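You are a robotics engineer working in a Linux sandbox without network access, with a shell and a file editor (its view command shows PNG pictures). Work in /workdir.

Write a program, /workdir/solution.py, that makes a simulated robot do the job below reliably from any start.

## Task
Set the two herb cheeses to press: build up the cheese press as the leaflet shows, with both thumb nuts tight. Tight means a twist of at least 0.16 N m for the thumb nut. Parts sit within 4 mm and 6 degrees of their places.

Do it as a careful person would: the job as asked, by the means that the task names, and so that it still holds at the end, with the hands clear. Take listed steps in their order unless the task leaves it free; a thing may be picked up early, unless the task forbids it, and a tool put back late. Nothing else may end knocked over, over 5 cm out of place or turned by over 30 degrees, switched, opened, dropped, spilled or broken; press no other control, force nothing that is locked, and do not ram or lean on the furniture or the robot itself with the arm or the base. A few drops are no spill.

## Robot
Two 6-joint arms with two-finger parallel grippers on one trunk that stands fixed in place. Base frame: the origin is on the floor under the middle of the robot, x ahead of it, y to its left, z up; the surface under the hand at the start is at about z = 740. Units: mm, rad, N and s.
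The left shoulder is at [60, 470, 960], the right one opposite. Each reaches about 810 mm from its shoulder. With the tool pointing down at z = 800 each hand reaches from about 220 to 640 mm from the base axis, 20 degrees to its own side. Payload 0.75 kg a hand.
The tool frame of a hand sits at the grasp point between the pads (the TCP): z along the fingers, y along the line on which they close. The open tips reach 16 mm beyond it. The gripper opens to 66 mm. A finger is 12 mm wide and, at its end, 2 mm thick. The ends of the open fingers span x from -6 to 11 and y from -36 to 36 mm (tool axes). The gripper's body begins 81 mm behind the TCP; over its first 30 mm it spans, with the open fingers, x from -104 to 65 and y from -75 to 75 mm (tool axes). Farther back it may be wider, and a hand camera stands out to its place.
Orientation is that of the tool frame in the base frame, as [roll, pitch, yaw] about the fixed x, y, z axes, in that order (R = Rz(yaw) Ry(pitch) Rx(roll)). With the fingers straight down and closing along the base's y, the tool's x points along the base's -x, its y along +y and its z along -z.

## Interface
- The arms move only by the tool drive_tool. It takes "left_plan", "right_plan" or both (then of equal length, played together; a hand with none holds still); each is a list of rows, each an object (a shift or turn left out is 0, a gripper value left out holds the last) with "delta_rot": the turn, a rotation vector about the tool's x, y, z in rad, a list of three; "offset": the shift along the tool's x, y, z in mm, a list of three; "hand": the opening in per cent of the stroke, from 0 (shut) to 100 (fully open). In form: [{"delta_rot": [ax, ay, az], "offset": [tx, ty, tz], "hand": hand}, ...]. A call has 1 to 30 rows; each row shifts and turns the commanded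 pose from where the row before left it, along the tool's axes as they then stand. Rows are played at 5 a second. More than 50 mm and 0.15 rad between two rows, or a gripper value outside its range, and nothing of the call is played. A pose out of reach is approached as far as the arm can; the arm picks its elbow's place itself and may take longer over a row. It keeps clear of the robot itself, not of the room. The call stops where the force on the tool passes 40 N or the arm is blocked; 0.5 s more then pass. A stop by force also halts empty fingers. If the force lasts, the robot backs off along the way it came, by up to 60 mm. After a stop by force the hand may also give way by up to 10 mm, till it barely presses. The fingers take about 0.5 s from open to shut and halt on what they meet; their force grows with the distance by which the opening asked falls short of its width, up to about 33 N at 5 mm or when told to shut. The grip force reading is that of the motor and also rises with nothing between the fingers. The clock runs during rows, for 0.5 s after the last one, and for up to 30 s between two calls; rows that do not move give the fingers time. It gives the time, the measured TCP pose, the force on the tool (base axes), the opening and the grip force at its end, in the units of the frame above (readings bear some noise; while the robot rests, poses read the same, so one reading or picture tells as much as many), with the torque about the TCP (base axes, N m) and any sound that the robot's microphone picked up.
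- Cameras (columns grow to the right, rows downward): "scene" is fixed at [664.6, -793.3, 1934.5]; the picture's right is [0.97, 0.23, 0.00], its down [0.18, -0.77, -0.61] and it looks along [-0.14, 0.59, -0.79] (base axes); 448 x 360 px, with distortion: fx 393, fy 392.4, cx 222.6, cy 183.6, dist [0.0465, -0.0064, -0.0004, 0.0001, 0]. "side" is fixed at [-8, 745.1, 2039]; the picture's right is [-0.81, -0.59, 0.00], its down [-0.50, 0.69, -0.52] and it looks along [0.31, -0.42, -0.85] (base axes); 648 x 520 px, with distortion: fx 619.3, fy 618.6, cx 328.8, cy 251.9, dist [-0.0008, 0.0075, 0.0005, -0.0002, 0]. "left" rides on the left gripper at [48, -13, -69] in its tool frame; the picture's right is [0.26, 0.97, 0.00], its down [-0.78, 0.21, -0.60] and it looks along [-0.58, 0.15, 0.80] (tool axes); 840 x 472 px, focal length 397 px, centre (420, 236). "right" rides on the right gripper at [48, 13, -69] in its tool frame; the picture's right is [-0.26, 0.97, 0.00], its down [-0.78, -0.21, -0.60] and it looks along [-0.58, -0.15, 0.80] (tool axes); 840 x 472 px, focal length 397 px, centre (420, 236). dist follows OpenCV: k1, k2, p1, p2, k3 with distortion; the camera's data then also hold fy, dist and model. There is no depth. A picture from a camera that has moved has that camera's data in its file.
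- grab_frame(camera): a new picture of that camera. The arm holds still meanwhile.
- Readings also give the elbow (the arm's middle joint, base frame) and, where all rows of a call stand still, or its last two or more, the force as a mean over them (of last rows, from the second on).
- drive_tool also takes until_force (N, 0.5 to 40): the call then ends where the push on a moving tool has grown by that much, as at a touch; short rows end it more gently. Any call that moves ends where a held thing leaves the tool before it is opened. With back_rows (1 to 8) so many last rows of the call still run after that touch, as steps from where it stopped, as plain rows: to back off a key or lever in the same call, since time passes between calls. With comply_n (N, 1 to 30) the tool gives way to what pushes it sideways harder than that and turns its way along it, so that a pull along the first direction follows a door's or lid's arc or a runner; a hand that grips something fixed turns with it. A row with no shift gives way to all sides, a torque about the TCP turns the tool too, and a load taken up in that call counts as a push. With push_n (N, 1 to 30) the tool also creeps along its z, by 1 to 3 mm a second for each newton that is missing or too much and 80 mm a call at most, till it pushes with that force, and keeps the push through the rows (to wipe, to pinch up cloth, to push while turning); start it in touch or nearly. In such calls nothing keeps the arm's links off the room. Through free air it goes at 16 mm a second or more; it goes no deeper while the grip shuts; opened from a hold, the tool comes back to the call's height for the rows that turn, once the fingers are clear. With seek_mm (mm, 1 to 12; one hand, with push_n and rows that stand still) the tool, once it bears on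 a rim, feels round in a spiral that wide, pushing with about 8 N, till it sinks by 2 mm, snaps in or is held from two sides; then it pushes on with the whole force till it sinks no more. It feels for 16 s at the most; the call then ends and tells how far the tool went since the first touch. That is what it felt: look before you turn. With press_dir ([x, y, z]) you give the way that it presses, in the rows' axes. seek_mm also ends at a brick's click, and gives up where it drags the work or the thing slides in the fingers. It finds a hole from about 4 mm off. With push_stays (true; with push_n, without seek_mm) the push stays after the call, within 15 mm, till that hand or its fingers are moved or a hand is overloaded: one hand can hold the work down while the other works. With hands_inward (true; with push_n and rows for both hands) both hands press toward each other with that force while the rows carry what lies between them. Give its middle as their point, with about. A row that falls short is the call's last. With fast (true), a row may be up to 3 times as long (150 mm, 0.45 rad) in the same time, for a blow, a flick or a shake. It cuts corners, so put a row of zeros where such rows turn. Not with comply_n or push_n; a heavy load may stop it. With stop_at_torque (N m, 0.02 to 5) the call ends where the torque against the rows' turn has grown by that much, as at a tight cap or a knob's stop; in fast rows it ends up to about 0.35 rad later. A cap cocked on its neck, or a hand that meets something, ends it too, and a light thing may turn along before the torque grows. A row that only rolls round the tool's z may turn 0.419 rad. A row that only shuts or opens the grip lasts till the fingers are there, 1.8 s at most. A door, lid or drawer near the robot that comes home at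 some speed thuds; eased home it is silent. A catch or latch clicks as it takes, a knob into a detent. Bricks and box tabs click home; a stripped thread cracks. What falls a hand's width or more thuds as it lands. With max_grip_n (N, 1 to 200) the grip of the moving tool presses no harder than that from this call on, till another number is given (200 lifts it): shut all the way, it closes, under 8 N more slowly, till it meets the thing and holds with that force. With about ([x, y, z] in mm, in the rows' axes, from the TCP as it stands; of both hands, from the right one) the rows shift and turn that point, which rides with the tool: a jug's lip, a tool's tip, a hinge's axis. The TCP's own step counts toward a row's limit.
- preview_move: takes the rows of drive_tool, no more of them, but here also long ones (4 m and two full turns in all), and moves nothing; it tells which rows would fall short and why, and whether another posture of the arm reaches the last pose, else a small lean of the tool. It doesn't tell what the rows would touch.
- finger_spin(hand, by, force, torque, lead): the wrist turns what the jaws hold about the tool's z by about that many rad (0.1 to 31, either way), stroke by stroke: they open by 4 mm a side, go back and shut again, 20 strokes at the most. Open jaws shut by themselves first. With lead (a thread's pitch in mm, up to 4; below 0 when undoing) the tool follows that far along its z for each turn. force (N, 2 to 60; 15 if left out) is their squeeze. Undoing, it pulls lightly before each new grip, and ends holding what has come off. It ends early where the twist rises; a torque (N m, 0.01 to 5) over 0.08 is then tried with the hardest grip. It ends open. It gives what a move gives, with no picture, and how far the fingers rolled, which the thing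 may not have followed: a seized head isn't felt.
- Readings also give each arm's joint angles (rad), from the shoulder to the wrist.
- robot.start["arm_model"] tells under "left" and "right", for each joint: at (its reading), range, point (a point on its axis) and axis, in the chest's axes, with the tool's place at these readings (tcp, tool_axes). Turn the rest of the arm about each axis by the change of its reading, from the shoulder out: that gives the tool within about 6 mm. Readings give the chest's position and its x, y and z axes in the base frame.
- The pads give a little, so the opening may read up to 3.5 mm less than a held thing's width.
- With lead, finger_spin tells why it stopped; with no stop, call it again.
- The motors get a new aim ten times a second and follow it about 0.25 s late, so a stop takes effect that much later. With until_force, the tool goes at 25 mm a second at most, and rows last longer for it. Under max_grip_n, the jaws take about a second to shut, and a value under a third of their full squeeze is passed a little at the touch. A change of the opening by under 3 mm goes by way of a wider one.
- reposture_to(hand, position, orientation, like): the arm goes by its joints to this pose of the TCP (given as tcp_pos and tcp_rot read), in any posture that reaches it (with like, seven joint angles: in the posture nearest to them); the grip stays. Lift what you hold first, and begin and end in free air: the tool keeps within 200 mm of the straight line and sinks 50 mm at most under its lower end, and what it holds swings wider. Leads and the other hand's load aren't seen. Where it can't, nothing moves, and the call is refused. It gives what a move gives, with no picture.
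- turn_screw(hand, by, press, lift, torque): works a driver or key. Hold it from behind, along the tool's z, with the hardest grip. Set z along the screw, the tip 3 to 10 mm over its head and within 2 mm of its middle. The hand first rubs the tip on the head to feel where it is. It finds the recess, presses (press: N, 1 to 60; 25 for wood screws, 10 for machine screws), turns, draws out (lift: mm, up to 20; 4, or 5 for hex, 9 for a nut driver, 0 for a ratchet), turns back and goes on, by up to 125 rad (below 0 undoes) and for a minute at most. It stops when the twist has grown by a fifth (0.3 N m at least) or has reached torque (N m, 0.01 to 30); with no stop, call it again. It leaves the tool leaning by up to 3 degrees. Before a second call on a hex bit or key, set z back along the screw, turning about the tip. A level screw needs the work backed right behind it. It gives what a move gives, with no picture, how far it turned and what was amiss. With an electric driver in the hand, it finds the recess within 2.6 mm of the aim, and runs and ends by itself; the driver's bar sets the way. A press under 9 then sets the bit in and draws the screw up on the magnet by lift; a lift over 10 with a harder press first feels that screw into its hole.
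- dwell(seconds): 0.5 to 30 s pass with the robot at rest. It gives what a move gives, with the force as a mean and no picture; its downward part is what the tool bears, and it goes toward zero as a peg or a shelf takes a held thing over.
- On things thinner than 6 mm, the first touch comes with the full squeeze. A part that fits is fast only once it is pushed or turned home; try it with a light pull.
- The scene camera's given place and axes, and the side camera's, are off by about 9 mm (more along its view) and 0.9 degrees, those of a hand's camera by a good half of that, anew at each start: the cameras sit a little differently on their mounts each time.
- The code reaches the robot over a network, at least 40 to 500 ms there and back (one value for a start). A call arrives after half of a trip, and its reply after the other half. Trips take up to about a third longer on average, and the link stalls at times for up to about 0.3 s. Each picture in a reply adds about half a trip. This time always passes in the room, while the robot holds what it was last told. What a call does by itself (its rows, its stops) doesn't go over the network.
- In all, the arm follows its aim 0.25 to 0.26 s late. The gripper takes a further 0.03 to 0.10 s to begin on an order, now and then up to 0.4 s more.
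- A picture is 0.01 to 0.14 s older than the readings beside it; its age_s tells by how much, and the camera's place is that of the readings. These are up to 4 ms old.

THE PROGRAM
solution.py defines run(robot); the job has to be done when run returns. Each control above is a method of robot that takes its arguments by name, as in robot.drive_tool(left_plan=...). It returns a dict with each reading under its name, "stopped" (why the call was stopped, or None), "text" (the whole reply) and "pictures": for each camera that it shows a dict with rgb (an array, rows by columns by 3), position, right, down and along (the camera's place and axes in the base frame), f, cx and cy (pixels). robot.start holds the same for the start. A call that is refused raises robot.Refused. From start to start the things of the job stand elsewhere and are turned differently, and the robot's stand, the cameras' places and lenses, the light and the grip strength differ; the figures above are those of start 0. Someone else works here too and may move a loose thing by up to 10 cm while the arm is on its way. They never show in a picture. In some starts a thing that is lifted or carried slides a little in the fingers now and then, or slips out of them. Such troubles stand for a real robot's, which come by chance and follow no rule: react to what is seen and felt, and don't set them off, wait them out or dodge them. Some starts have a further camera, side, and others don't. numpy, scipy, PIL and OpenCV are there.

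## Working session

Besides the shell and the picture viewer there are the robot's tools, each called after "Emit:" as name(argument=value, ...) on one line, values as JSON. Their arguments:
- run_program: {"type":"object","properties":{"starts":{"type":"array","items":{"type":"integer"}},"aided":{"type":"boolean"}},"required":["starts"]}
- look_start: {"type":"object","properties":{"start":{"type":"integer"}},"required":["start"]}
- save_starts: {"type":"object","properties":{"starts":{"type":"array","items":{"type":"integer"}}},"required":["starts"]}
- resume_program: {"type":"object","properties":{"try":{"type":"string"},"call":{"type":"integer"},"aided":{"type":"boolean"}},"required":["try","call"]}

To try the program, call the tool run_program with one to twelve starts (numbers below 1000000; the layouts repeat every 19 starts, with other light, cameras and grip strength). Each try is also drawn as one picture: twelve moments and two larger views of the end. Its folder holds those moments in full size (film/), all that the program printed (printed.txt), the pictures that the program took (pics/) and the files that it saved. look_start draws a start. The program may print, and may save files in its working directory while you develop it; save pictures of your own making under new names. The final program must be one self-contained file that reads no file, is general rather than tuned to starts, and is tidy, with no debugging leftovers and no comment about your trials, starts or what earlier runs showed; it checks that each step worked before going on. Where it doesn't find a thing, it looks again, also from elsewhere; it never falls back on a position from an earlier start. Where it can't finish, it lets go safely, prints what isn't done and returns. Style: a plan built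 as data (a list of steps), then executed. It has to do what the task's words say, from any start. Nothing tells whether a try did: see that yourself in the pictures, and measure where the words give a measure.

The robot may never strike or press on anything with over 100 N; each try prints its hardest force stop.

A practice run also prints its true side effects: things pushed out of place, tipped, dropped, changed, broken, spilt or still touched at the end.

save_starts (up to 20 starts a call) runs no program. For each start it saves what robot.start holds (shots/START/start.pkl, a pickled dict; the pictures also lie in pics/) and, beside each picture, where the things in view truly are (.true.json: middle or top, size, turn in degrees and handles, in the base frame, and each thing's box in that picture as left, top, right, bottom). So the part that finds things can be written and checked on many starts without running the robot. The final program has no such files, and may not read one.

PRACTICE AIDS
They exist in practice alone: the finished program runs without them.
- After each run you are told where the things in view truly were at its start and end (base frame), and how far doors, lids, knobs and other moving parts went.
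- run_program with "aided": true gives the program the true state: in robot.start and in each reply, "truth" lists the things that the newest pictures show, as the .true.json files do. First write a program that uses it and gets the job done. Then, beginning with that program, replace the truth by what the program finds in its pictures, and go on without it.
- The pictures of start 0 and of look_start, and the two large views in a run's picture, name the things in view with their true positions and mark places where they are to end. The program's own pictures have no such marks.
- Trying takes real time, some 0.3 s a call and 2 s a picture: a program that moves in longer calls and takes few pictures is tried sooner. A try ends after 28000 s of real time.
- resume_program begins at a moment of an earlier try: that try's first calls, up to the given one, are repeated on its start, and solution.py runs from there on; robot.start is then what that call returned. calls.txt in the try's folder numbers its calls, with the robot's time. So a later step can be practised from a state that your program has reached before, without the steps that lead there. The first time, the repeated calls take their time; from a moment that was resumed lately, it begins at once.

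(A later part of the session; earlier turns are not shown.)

```bash
cd /workdir/dev; cat src/g_job.py
```

```text
# ---------------------------------------------------------------------------- the job

# Views of the table from an arm: its swing towards the middle, the tool's distance from the shoulder
# and its height, and the hand's turn and tilt in degrees.
VIEWS = [(-8, 290, 1080, 0, -15), (14, 290, 1080, 0, -15), (36, 290, 1080, 0, -15), (58, 330, 1080, 0, -15),
         (40, 400, 1010, 0, 15), (20, 450, 1020, 75, 0), (35, 430, 1020, -85, 10), (5, 400, 1010, 0, 15)]
PARKED = (-10, 260, 1040, 0, 0)

# How far a part may be from where it is thought to be, as shifts and turns.
YIELDED = np.array([0.1, 0.1, 0.1, 0.4 * DEG, 0.2 * DEG, 0.3 * DEG])  # for each degree of the hand's slant
JOSTLED = np.array([0.6, 0.6, 0, 0, 0, 0.3 * DEG])

TIPS = corners((3,), (-30, 30), (16,))
PITCH, NUT_HOME, NUT_GAPE = 1.25, 171.0, 50
TIGHT = 0.16 + 0.07  # N m beyond the free-running twist: what is asked, and a margin for the reading
ATTEMPTS, REPEATS = 12, 5  # tries at a step in all, and with the same setback
DETOUR = 5.0  # the cost of setting a part down on its way


def view_pose(arm, swing, distance, height, turn, tilt):
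    inward = 1 if arm.side == "right" else -1
    spot = SHOULDERS[arm.side] * (1, 1, 0) + apply(spin(inward * swing * DEG), (distance, 0, height))
    return frame(spot) @ pointing(inward * (swing + turn) * DEG, tilt * DEG)


def engaged(thing, seat, leeway):
    """Whether a held part is far enough into its seat to be let go."""
    error = inv(turned_like(thing.kind, seat, thing.pose())) @ thing.pose()
    return norm(error[:2, 3]) < 3.5 and error[2, 3] < leeway and norm(turn_of(error)) < 8 * DEG


def in_place(thing, seat):
    return gap_to(thing, seat) < 4.5


class Job:
    def __init__(self, robot):
        self.arms = [Arm(robot, side) for side in SHOULDERS]
        self.world, self.clutter = World(self.arms), Clutter()
        self.parts, self.last_seen, self.tried = {}, {}, []

    # ------------------------------------------------------------------------ moving and looking

    def terrain(self, *without, besides=()):
        if not self.parts:
            return Terrain([], np.full(MAP_SHAPE, ROD_TOP, np.float32))
        things = [thing for thing in self.world.things if thing not in without and thing.parent not in self.arms]
        return Terrain([*things, *besides], self.clutter.heights())

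    def held_by(self, arm):
        return next((thing for thing in self.world.things if thing.parent is arm), None)

    def travel(self, arm, goal, opening=None):
        """Move one arm to a pose, with the other one out of the way."""
        for other in self.arms:
            if other is not arm and not other.parked:
                self.park(other)
        self.move(arm, goal, opening)

    def move(self, arm, goal, opening=None):
        thing = self.held_by(arm)
        load = np.zeros((0, 3)) if thing is None else apply(
            thing.local, np.vstack([skin(prism.vertices, 12) for prism in thing.prisms]))
        arm.parked = False
        if arm.adrift:
            arm.follow([within_reach(arm, rise(50) @ arm.pose())])
            arm.anchor()
        arm.follow(route(arm, goal, self.terrain(), load), opening)
        arm.learn_sag()

    def park(self, arm):
        self.move(arm, view_pose(arm, *PARKED))
        arm.parked = True

    def look(self, arm, widest=12, looseness=0):
        picture = arm.picture()
        picture.mask_fingers(arm.mount)
        before_look(self, arm, picture, widest)  #dbg
        if looseness:
            self.world.follow_slide(arm, picture, self.held_by(arm), looseness)
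        self.world.observe(arm, picture, widest)
        self.clutter.add(self.world, arm.camera(), picture)
        show(self, arm, picture)  #dbg
        return arm, picture

    def inspect(self, spot, distance, count, last=None, slope=0.0):
        """Look at a spot from several sides, other than that from which an arm has looked last."""
        views = []
        for arm, pose in itertools.islice(vantages(self.arms, spot, distance, self.terrain(), last, slope), count):
            self.travel(arm, pose, 66)
            views.append(self.look(arm))
        return views

    def survey(self):
        """Look over the table with both hands, calibrate the arms and find the parts."""
        self.parts.clear()
        self.world.forget()
        views = []
        for arm in self.arms:
            for view in VIEWS:
                self.travel(arm, view_pose(arm, *view), 66)
                views.append((arm, arm.picture()))
            pictures = [picture for _, picture in views[-len(VIEWS):]]
            arm.mount = find_mount(pictures, MOUNTS[arm.side])
            for picture in pictures:
                picture.mask_fingers(arm.mount)
        postures = [arm.joints for arm in self.arms]
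        align_roughly(views)
        for arm, picture in reversed(views):
            self.world.observe(arm, picture)
        self.world.covariance *= 9
        for arm, picture in views:
            self.world.observe(arm, picture)
            self.clutter.add(self.world, arm.camera(), picture)
            show(self, arm, picture)  #dbg
        for arm, joints in zip(self.arms, postures):
            arm.joints = joints
        if not self.world.loose("base"):
            raise Setback("the press's base was not found")
        base = self.parts["base"] = self.world.loose("base")[0]
        base.pinned = True
        self.inspect(base.pose()[:3, 3] + 40 * UP, 320, 3)
        for name, kind in KINDS.items():
            for thing in self.world.loose(name)[:kind.count]:
                thing.sure = True
        return True

    def press_seen(self):
        """Whether the last picture agrees with where the press is thought to stand."""
        sighting = pooled([part.sighting for part in self.parts.values()])
        return sighting.share < 0.15 or sighting.sharp > 0.33

    def find_press(self):
        """Look at the press from above, and enter it anew if it has been moved."""
        base = self.parts["base"]
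        for arm, pose in itertools.islice(vantages(self.arms, base.pose()[:3, 3], 430, self.terrain()), 5):
            self.travel(arm, pose, 66)
            self.world.doubt(base, 4 * JOSTLED)
            _, picture = self.look(arm, 26)
            if base.seen() and self.press_seen():
                return
            unexplained = self.world.unexplained(arm.camera(), picture, [])
            for _, found, kind in self.world.discover(arm.camera(), *unexplained):
                if kind == "base":
                    for other in self.world.things[:]:
                        if other.parent is None and not other.pinned and base.prisms[0].distance(
                                apply(inv(found), other.pose()[:3, 3])) < 5:
                            self.world.drop(other)
                    self.world.put(base, turned_like(kind, found, base.pose()), ON_TABLE)
                    self.world.fit(arm, picture, 26)
        raise Setback("the press was not found again")

    def examine(self, kind, spot, hints):
        """Look at a spot from several sides for a missing part, which may lie any way up."""
        return self.world.locate(kind, self.inspect(spot, 320, 3, slope=30 * DEG), hints)

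    def leads(self, kind, hints):
        """Spots worth examining for a missing part: first the obvious ones, then what shows from afar."""
        yield from [thing.middle() for thing in self.world.loose(kind) if not thing.sure]
        yield from [self.last_seen.pop(kind)] if kind in self.last_seen else []
        yield from [hint[:3, 3] for hint in hints]
        for arm, view in itertools.product(self.arms, VIEWS):
            self.travel(arm, view_pose(arm, *view), 66)
            guesses = self.world.guesses(kind, self.look(arm)[1])
            yield from [apply(pose, KINDS[kind].prisms[0].middle) for score, pose in guesses if score > 0.72]

    def gather(self, kind, hints=()):
        """The parts of a kind that are still to be fitted; look about till all are accounted for."""
        wanted = KINDS[kind].count - sum(part.kind == kind for part in self.parts.values())
        leads, examined = self.leads(kind, hints), []
        while len(things := [thing for thing in self.world.loose(kind) if thing.sure]) < wanted:
            spot = next(leads, None)
            if spot is None:
                raise Setback(f"a {kind} is nowhere to be seen")
            if all(norm((spot - other)[:2]) > 45 for other in examined):
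                examined.append(spot)
                found = self.examine(kind, spot, hints)
                if found and norm((found.middle() - spot)[:2]) > 70:
                    found = self.examine(kind, found.middle(), hints)
                trace("examined", spot=spot, found=found and found.middle(), axis=found and found.pose()[:3, 2])  #dbg
                if found:
                    found.sure, found.evidence = True, 2.0
                    self.world.put(found, found.pose(), 2 * SEATED, pivot=found.middle())
        return things

    def lose(self, thing):
        """Strike a part off, and note where to look for it."""
        self.last_seen[thing.kind] = np.r_[thing.middle()[:2], TABLE + 10]
        if thing in self.world.things:
            self.world.drop(thing)

    # ------------------------------------------------------------------------ picking and placing

    def relay(self, thing, starts, ends, goal, terrain):
        """The cost of the easiest way to the goal by way of a place on the table, and its first transfer.
        A part that is laid on its side there may yet be stood up on another place."""
        if not (starts and ends):
            return np.inf, None
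        kind, relays = thing.kind, []
        standing = dict.fromkeys(ways_for(self.arms, kind), Hold(2 * DETOUR, np.eye(4), SQUARE))
        for place in free_places(kind, tipped(thing.pose()), terrain, self.clutter, goal[:3, 3]):
            onward = {**standing, **ends} if tipped(place) else ends
            first = transfer_between(starts, holds(starts, kind, place, PICK_HOVER, terrain), place)
            second = first and transfer_between(holds(onward, kind, place, PICK_HOVER, terrain), onward, goal)
            if second:
                relays.append((first.cost + second.cost + DETOUR, first))
            if len(relays) == 8:
                break
        return min(relays, key=lambda relay: relay[0], default=(np.inf, None))

    def pick_ups(self, thing, ways, terrain):
        """The holds on a loose part, with a surcharge on ways like those that have not worked."""
        starts = holds(ways, thing.kind, thing.pose(), PICK_HOVER, terrain, SLANTS.get(thing.kind, ()))
        return {way: hold._replace(cost=hold.cost + 2 * sum(
            way.arm is other.arm and abs(way.tilt - other.tilt) < 15 * DEG for other in self.tried))
            for way, hold in starts.items()}

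    def plan(self, things, goal, hover):
        """How to take one of these parts, which one, and whether it goes straight to the goal.
        A part that lies on the press is in the way, and so comes first."""
        base, kind, plans = self.parts["base"], things[0].kind, []
        things = [thing for thing in things if base.prisms[0].distance(
            apply(inv(base.pose()), thing.middle()) * (1, 1, 0)) < 15] or things
        ways = ways_for(self.arms, kind, any(tipped(thing.pose()) for thing in things))
        ends = holds(ways, kind, goal, hover, self.terrain(things[0]))
        for thing in things:
            terrain = self.terrain(thing)
            starts = self.pick_ups(thing, ways, terrain)
            self.dbg = ends, starts  #dbg
            transfer = transfer_between({way: hold for way, hold in starts.items() if not hold.slant[0]}, ends, goal)
            plans.append((transfer.cost if transfer else np.inf, transfer, thing, True))
            if min(plan[0] for plan in plans) > 3 * DETOUR:
                plans.append((*self.relay(thing, starts, ends, goal, terrain), thing, False))
        cost, *plan = min(plans, key=lambda plan: plan[0])
        if cost == np.inf:
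            self.lose(things[0])
            raise Setback(f"no arm can bring the {kind} to its place")
        return plan

    def confirm(self, arm, thing):
        """Look whether a loose part is still where it was."""
        before = thing.pose()
        self.world.doubt(thing, (2, 2, 0, 0, 0, 1 * DEG))
        self.look(arm, 26)
        trace("hover", sighting=thing.sighting, moved=(thing.pose() - before)[:3, 3])  #dbg
        if not (thing in self.world.things and thing.seen()):
            self.lose(thing)
            raise Setback(f"the {thing.kind} is not where it was")
        if norm((thing.pose() - before)[:3, 3]) > 10:
            thing.sure = False
            raise Setback(f"the {thing.kind} has been moved")

    def take(self, thing, transfer):
        arm, grip, planned = transfer.arm, transfer.grip, thing.pose()
        tips = TIPS * (1, grip.width / 60, 1)
        top = max(apply(planned, prism.vertices)[:, 2].max() for prism in thing.prisms)
        gate = top - apply(planned @ transfer.approach, tips)[:, 2].min() + 6

        def target():
            return turned_like(thing.kind, thing.pose(), planned) @ transfer.approach

        self.travel(arm, rise(PICK_HOVER) @ target(), 66)
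        arm.anchor()
        self.confirm(arm, thing)
        arm.open_to(roomy_gape(grip.width, target(), self.terrain(thing)))
        arm.lower(rise(gate + 4) @ target(), tips, 0, 2)
        self.confirm(arm, thing)
        self.tried.append(transfer)
        short = arm.lower(target(), tips, gate, 1, 1.5 if transfer.slant[0] else 0)
        trace("down", short=short)  #dbg
        if short < 3:
            arm.shut(12 if thing.kind == "cheese" else 200)
            trace("shut", opening=arm.opening)  #dbg
            if arm.grips(grip.width):
                aside = apply(inv(arm.pose()) @ target(), FINGERTIP)[1]
                held = frame(-aside * arm.pose()[:3, 1]) @ target() @ inv(transfer.grasp)
                self.world.put(thing, held, IN_FINGERS * 0.3 + YIELDED * norm(transfer.slant), arm, FINGERTIP)
                arm.transfer = transfer
                return arm.lift(25)
        arm.open_to(gape(grip.width))
        arm.lift(40)
        self.lose(thing)
        raise Setback(f"the fingers missed the {thing.kind}")

    def check_hold(self, arm, thing, looseness):
        """Look at the part in the fingers, which may have slid."""
        if not arm.grips(arm.transfer.grip.width):
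            raise Setback(f"the {thing.kind} has left the fingers")
        self.look(arm, 36, looseness)
        trace("held", sighting=thing.sighting, at=thing.local[:3, 3], axis=thing.local[:3, 2],  #dbg
              press=pooled([part.sighting for part in self.parts.values()]))  #dbg

    def stance(self, arm, thing, pose, hover, model):
        """The easiest pose of the tool that gives the held part this pose, preferably like the model; or None."""
< truncated lines 297-302 >
...ng(self, arm, thing, seat, model, entry, slack, beyond):
        """Lower the held part into its seat, a function that gives its pose as it is known at the time.
        The tool keeps the heading of the model pose."""
        def tool_pose():
            return turned_like(thing.kind, seat(), model @ thing.local) @ inv(thing.local)

        leeway = 6 if entry > 14 else 3
        for _ in range(4):
            self.travel(arm, rise(entry + 35) @ tool_pose())
            self.check_hold(arm, thing, 1)
            if norm(turn_of(inv(model) @ tool_pose())) > 8 * DEG:
                model = self.stance(arm, thing, seat(), entry + 35, model)
                if model is None:
                    raise Setback(f"the {thing.kind} has turned too far in the fingers")
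                continue
            if not self.press_seen():
                raise Setback("the press is not where it was")
            probes = apply(thing.local, thing.prisms[0].rim[::8] * 0.85)
            arm.lower(rise(entry + 9) @ tool_pose(), probes, 0, 2)
            self.check_hold(arm, thing, 0.3)
            short = arm.lower(tool_pose(), probes, entry + 5, slack, beyond, feel=True)
            self.check_hold(arm, thing, 0.4)
            for _ in range(2):
                if leeway < short < entry - 6:
                    arm.lift(6)
                    short = arm.lower(tool_pose(), probes, short + 3, slack, beyond, feel=True)
                    self.check_hold(arm, thing, 0.4)
            trace("placed", short=short, error=(inv(seat()) @ thing.pose())[:3, 3], tilt=tilt_of(thing.pose()) / DEG)  #dbg
            if engaged(thing, seat(), leeway):
                return
            arm.lift(15)
            self.world.doubt(self.parts["base"], 3 * JOSTLED)
        raise Setback(f"the {thing.kind} does not go into its place")

    def let_go(self, arm, thing, rest, parent):
        """Open the fingers and draw back; the part is taken to come to rest in the given pose."""
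        arm.relax()
        arm.open_to(roomy_gape(arm.transfer.grip.width, arm.pose(), self.terrain()))
        self.world.put(thing, rest, SEATED, parent)
        arm.lift(30)
        self.move(arm, within_reach(arm, rise(45) @ arm.pose()), 66)

    def set_down(self, arm, thing, tool):
        """Lower the held part on to the table, where it would rest if the tool had this pose."""
        self.travel(arm, rise(35) @ tool)
        self.check_hold(arm, thing, 1)
        level = self.stance(arm, thing, tool @ inv(arm.transfer.grasp), 35, tool)
        if level is not None:
            tool = level
        tool = rise(-height_of(thing.kind, tool @ thing.local)) @ tool
        self.travel(arm, rise(25) @ tool)
        short = arm.lower(tool, TIPS, 10, 3, 3)
        trace("set", short=short, level=level is not None)  #dbg
        self.let_go(arm, thing, settled(thing.kind, thing.pose()), None)
        self.world.doubt(thing, SHIFTED / 3)
        self.look(arm, 26)

    def appraise(self, thing, views, start):
        """How well a part suits some pictures, starting from the state before they were taken in."""
        state = self.world.snapshot()
        self.world.restore(start)
        self.world.review(views, thing, 12)
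        self.world.restore(state)
        return thing.sighting

    def check_seat(self, arm, thing, seat, entry):
        """Look at a fitted part from several sides. It counts as seated unless it is not there, or a
        pose outside of its place suits the pictures clearly better."""
        start, spot = self.world.snapshot(), thing.middle()
        views = [self.look(arm), *self.inspect(spot, 260, 1, arm)]
        hoped = self.appraise(thing, views, start)
        trace("seat", sighting=hoped, error=(inv(seat()) @ thing.pose())[:3, 3])  #dbg
        if hoped.sharp > 0.64 and in_place(thing, seat()):
            return
        views += self.inspect(spot, 260, 2, views[-1][0], 30 * DEG)
        hoped, state = self.appraise(thing, views, start), self.world.snapshot()
        self.world.drop(thing)
        rival = None if thing.kind == "cheese" else self.world.locate(thing.kind, views, [seat(), seat() @ rise(entry)])
        self.world.restore(state)
        trace("doubt", hoped=hoped, rival=rival and rival.sighting, error=rival and (inv(seat()) @ rival.pose())[:3, 3])  #dbg
        if rival and not in_place(rival, seat()) and norm(rival.middle() - spot) < 80 and (
                rival.sighting.sharp > hoped.sharp + 0.1 and rival.sighting.tally > hoped.tally):
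            self.world.put(thing, rival.pose(), SEATED)
            raise Setback(f"the {thing.kind} sits askew")
        if hoped.share > 0.2 and (hoped.coloured < 0.5 or hoped.sharp < 0.25):
            self.lose(thing)
            raise Setback(f"the {thing.kind} did not stay in the press")

    def fit(self, kind, name, support, place, entry, slack, drop):
        """Put a part at a place on its support, and tell whether it is there yet. The part begins to
        engage at `entry` above the pose in which it is let go, lined up to within `slack`, and then
        slides down by `drop`."""
        def seat():
            return self.parts[support].pose() @ frame(place)

        things = self.gather(kind, [seat()])
        thing = next((thing for thing in things if in_place(thing, seat())), None)
        if thing:
            self.world.put(thing, thing.pose(), SEATED, self.parts["base"])
        else:
            transfer, thing, direct = self.plan(things, seat() @ rise(drop), entry + 35)
            trace("plan", arm=transfer.arm.side, cost=transfer.cost, direct=direct, tilt=transfer.tilt / DEG,  #dbg
                  slant=transfer.slant, at=thing.pose()[:3, 3], lie=tilt_of(thing.pose()) / DEG)  #dbg
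            arm, tool = transfer.arm, transfer.goal @ transfer.grasp
            self.take(thing, transfer)
            if not direct:
                self.set_down(arm, thing, tool)
                return False
            self.world.doubt(self.parts[support], JOSTLED)
            self.bring(arm, thing, lambda: seat() @ rise(drop), tool, entry, slack, 0 if drop else 3)
            near = inv(seat()) @ thing.pose()
            self.let_go(arm, thing, seat() @ frame(near[:3, 3] * (1, 1, 0), UP * bearing(near[:2, 0])), self.parts["base"])
            if kind == "cheese":
                thing.prisms = SUNK_CHEESE
            self.check_seat(arm, thing, seat, entry)
        self.parts[name] = thing
        self.tried.clear()
        return True

    def make_room(self):
        """Move a part that the finished press would hem in to a freer place; tell whether none is left."""
        press = Thing("base")
        press.prisms, press.local = FINISHED_PRESS, self.parts["base"].pose()
        for thing in [thing for kind in ("spring", "washer", "nut") for thing in self.gather(kind)]:
            ways, later = ways_for(self.arms, thing.kind), self.terrain(thing, besides=[press])
            if not any(hold.cost < 18 for hold in holds(ways, thing.kind, thing.pose(), PICK_HOVER, later).values()):
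                goal, starts = press.pose() @ rise(ROD_TOP), self.pick_ups(thing, ways, self.terrain(thing))
                cost, transfer = self.relay(thing, starts, holds(ways, thing.kind, goal, 0, later), goal, later)
                if cost < 30:
                    self.take(thing, transfer)
                    self.set_down(transfer.arm, thing, transfer.goal @ transfer.grasp)
                    return False
        return True

    # ------------------------------------------------------------------------ screwing

    def straddle(self, arm, nut, grasps):
        """Look at a nut and lower the open fingers around it, midway in the stroke; return the stroke's poses."""
        self.travel(arm, within_reach(arm, rise(45) @ frame(nut.pose()[:3, 3]) @ grasps[len(grasps) // 2]), 66)
        arm.anchor()
        self.world.doubt(self.parts["base"], JOSTLED)
        self.world.doubt(nut, (0, 0, 1.5, 0, 0, 10 * DEG))
        self.look(arm, 18)
        trace("nut", sighting=nut.sighting, at=nut.local[:3, 3])  #dbg
        if nut.sighting.coloured < 0.5:
            raise Setback("the nut is not seen on its rod")
        tools = frame(nut.pose()[:3, 3]) @ grasps
        arm.open_to(NUT_GAPE)
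        if arm.lower(tools[len(tools) // 2], TIPS * (1, 0.5, 1), 18, 1.5) > 3:
            raise Setback("the fingers do not get around the nut")
        arm.learn_droop()
        return tools

    def grip_nut(self, arm):
        arm.shut(200)
        if not arm.grips(GRIPS["nut"][0].width):
            raise Setback("the fingers missed the nut")

    def run_down(self, arm, nut, tools, twists):
        """Screw a nut down by about one and a half turns, and tell whether it has come to a stop.
        The twists that are read while it runs free are added to the list."""
        angle = (len(tools) - 1) * STROKE_STEP
        sink, back = PITCH * angle / (2 * np.pi), tools[len(tools) // 2::-1]
        pressed = np.array([rise(-depth) for depth in np.linspace(1.5, 1.5 + sink, len(tools))])
        for _ in range(1 + int(8 / angle)):
            arm.sweep_to(back)
            self.grip_nut(arm)
            nearly_home = nut.local[2, 3] - sink < NUT_HOME + 1.8
            stopped = arm.sweep(pressed @ tools, 0.05 if nearly_home else 0.145, stop_at_torque=0.14)
            trace("stroke", stopped=stopped, twist=arm.twist, force=arm.force, off=apply(arm.pose(), PAD) - apply(nut.pose(), KNOB))  #dbg
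            if not stopped:
                twists.append(arm.twist)
                nut.local = nut.local @ rise(-sink) @ spin(-angle)
            arm.open_to(NUT_GAPE)
            if stopped:
                break
            tools = rise(-sink) @ tools
            back = tools[::-1]
        return stopped

    def tighten(self, name):
        """Run a nut down to its washer, then twist it till the wrist's torque shows that it is tight."""
        nut, twists, stopped = self.parts[name], [], False
        on_rod = [part for part in self.parts.values() if norm((part.pose() - nut.pose())[:2, 3]) < 6]
        arm, grasps = longest_stroke(self.arms, frame(nut.pose()[:3, 3]), self.terrain(*on_rod))
        trace("arc", arm=arm.side, n=len(grasps), tilt=180 - tilt_of(grasps[0]) / DEG)  #dbg
        for _ in range(9):
            tools = self.straddle(arm, nut, grasps)
            if not stopped or nut.local[2, 3] > NUT_HOME + 2.5:
                stopped = self.run_down(arm, nut, tools, twists)
                continue
            enough = np.median([0.1, *twists]) + TIGHT
            arm.sweep_to(tools[len(tools) // 2:max(len(tools) // 2 - 3, 0):-1])
            self.grip_nut(arm)
            twist, stopped = arm.wring(nut.pose()[:3, 3], enough), False
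            arm.open_to(NUT_GAPE)
            if twist > enough:
                print(f"The {name} is tight: {twist - enough + TIGHT:.2f} N m beyond its free run.")
                return True
        raise Setback(f"the {name} does not get tight")

    # ------------------------------------------------------------------------ setbacks

    def resting_place(self, arm, thing):
        """A pose of the tool in which the held part rests on a free spot nearby."""
        terrain, choices = self.terrain(), []
        for place in free_places(thing.kind, thing.kind in FALLS, terrain, self.clutter, thing.pose()[:3, 3]):
            tools = place @ symmetries(thing.kind, place) @ arm.transfer.grasp
            cost, number = easiest(arm, tools, PICK_HOVER, gape(arm.transfer.grip.width), terrain)
            if cost < np.inf:
                choices.append((cost + 0.3 * len(choices), tools[number]))
            if len(choices) == 10:
                break
        if not choices:
            raise Setback(f"there is no spot on which to set the {thing.kind} down")
        return min(choices, key=lambda choice: choice[0])[1]

    def free_hands(self):
        """Set a part that is still held down on a free spot, and strike off one that has been lost."""
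        for arm in self.arms:
            thing = self.held_by(arm)
            if thing is None:
                if arm.opening < 36:
                    arm.open_to(round(arm.opening) + 14)
            elif not arm.grips(arm.transfer.grip.width):
                self.lose(thing)
            else:
                self.set_down(arm, thing, self.resting_place(arm, thing))

    def recover(self):
        self.free_hands()
        if self.parts and not self.press_seen():
            self.find_press()

    def clear_away(self):
        self.free_hands()
        for arm in self.arms:
            if not arm.parked:
                self.park(arm)
        return True


Step = namedtuple("Step", "title action details")


def fit(name, support, place, entry, slack, drop=0):
    return Step(f"fit the {name}", Job.fit, (name.split()[-1], name, support, place, entry, slack, drop))


def on_rod(name, side, height, slack, drop=0):
    return fit(name, "base", (side * ROD_X, 0, height), ROD_TOP - height - drop, slack, drop)


PAIR = (("first", -1), ("second", 1))
PLAN = [
    Step("find the parts", Job.survey, ()),
    fit("tray", "base", (0, 0, 13), 12, 0.8),
    fit("grid", "tray", (0, 0, 4), 18, 0.8),
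    *[fit(f"{which} mould", "grid", (side * RING_X, 0, 5), 7, 0.7) for which, side in PAIR],
    *[fit(f"{which} cheese", f"{which} mould", (0, 0, 4), 23, 0.8, drop=33) for which, _ in PAIR],
    *[fit(f"{which} follower", f"{which} mould", (0, 0, 50), 10, 0.6) for which, _ in PAIR],
    Step("make room for the last parts", Job.make_room, ()),
    on_rod("bar", 0, 112, 0.7),
    *[on_rod(f"{which} spring", side, 128, 0.6, drop=2) for which, side in PAIR],
    *[on_rod(f"{which} washer", side, 164, 0.6, drop=2) for which, side in PAIR],
    *[on_rod(f"{which} nut", side, 178, 0.5) for which, side in PAIR],
    *[Step(f"tighten the {which} nut", Job.tighten, (f"{which} nut",)) for which, _ in PAIR],
]


def persevere(job, step):
    """Try a step till it has worked, clearing up after each setback; tell whether it has."""
    setbacks, upset = [], False
    for _ in range(ATTEMPTS):
        try:
            if upset:
                job.recover()
            upset = False
            if step.action(job, *step.details):
                return True
        except Exception as setback:
            print(f"Setback while trying to {step.title}: {setback}")
            failed(setback)  #dbg
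            setbacks.append(str(setback))
            upset = True
            if setbacks.count(setbacks[-1]) == REPEATS:
                break
    return False


def run(robot):
    job, to_do = Job(robot), list(PLAN)
    job, to_do = resume(job, to_do)  #dbg
    while to_do and persevere(job, to_do[0]):
        to_do.pop(0)
        checkpoint(job, to_do)  #dbg
    if not persevere(job, Step("clear the hands", Job.clear_away, ())):
        print("The hands could not be cleared.")
    print("Not done: " + "; ".join(step.title for step in to_do) if to_do else "The cheeses are set to press.")
```

Emit:
resume_program(try="032_start6", call=478, aided=true)

```text
start 6: the program ran to its end; ended at 1750 s after 516 calls; force stops 0; side effects: none; picture: runs/033_start6/film.png
truly, at the start (base frame, mm): cheese press base middle [449.0, -55.0, 830.0], turned -98.0 degrees; whey tray middle [356.0, 207.0, 751.0], turned 59.0 degrees; draining grid middle [516.0, 201.0, 757.0], turned -97.0 degrees; pressing bar middle [560.0, -498.0, 748.0], turned 91.0 degrees; cheese mould middle [433.0, 395.0, 770.0], turned 37.0 degrees; herb cheese middle [453.0, -337.0, 771.0], turned -39.0 degrees; wooden follower middle [608.0, -43.0, 760.0], turned -47.0 degrees; press spring middle [426.0, -499.0, 758.0], turned -121.0 degrees; brass washer middle [474.0, -541.0, 743.0], turned 31.0 degrees; cheese mould middle [674.0, 401.0, 770.0], turned -16.0 degrees; herb cheese middle [410.0, -578.0, 763.0], turned 1.0 degrees; wooden follower middle [470.0, -437.0, 760.0], turned 76.0 degrees; press spring middle [355.0, -403.0, 758.0], turned 72.0 degrees; brass washer middle [762.0, -490.0, 743.0], turned 1.0 degrees; thumb nut middle [592.0, -177.0, 749.0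], turned -96.0 degrees; thumb nut middle [663.0, -252.0, 749.0], turned -180.0 degrees
truly, at the end (base frame, mm): cheese press base middle [448.0, -55.0, 830.0], turned -98.0 degrees; whey tray middle [449.0, -56.0, 764.0], turned -98.0 degrees; draining grid middle [451.0, -58.0, 774.0], turned -98.0 degrees; pressing bar middle [448.0, -56.0, 860.0], turned -98.0 degrees; cheese mould middle [445.0, -102.0, 792.0], turned 160.0 degrees; herb cheese middle [444.0, -102.0, 789.0], turned -34.0 degrees; wooden follower middle [458.0, -17.0, 832.0], turned -80.0 degrees; press spring middle [463.0, 48.0, 886.0], turned 58.0 degrees; brass washer middle [433.0, -160.0, 907.0], turned 82.0 degrees; cheese mould middle [458.0, -16.0, 792.0], turned 0.0 degrees; herb cheese middle [457.0, -17.0, 789.0], turned -135.0 degrees; wooden follower middle [445.0, -103.0, 832.0], turned 90.0 degrees; press spring middle [434.0, -160.0, 886.0], turned 153.0 degrees; brass washer middle [462.0, 48.0, 907.0], turned 22.0 degrees; thumb nut middle [463.0, 49.0, 927.0], turned 14.0 degrees; thumb nut middle [433.0, -159.0, 927.0], turned 104.0 degrees
Setback while trying to fit the first spring: INJECTED drop of the spring
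Setback while trying to fit the second spring: INJECTED drop of the spring
Setback while trying to fit the first nut: INJECTED drop of the nut
Setback while trying to fit the second nut: INJECTED drop of the nut
Setback while trying to fit the second nut: the nut sits askew
The cheeses are set to press.
```

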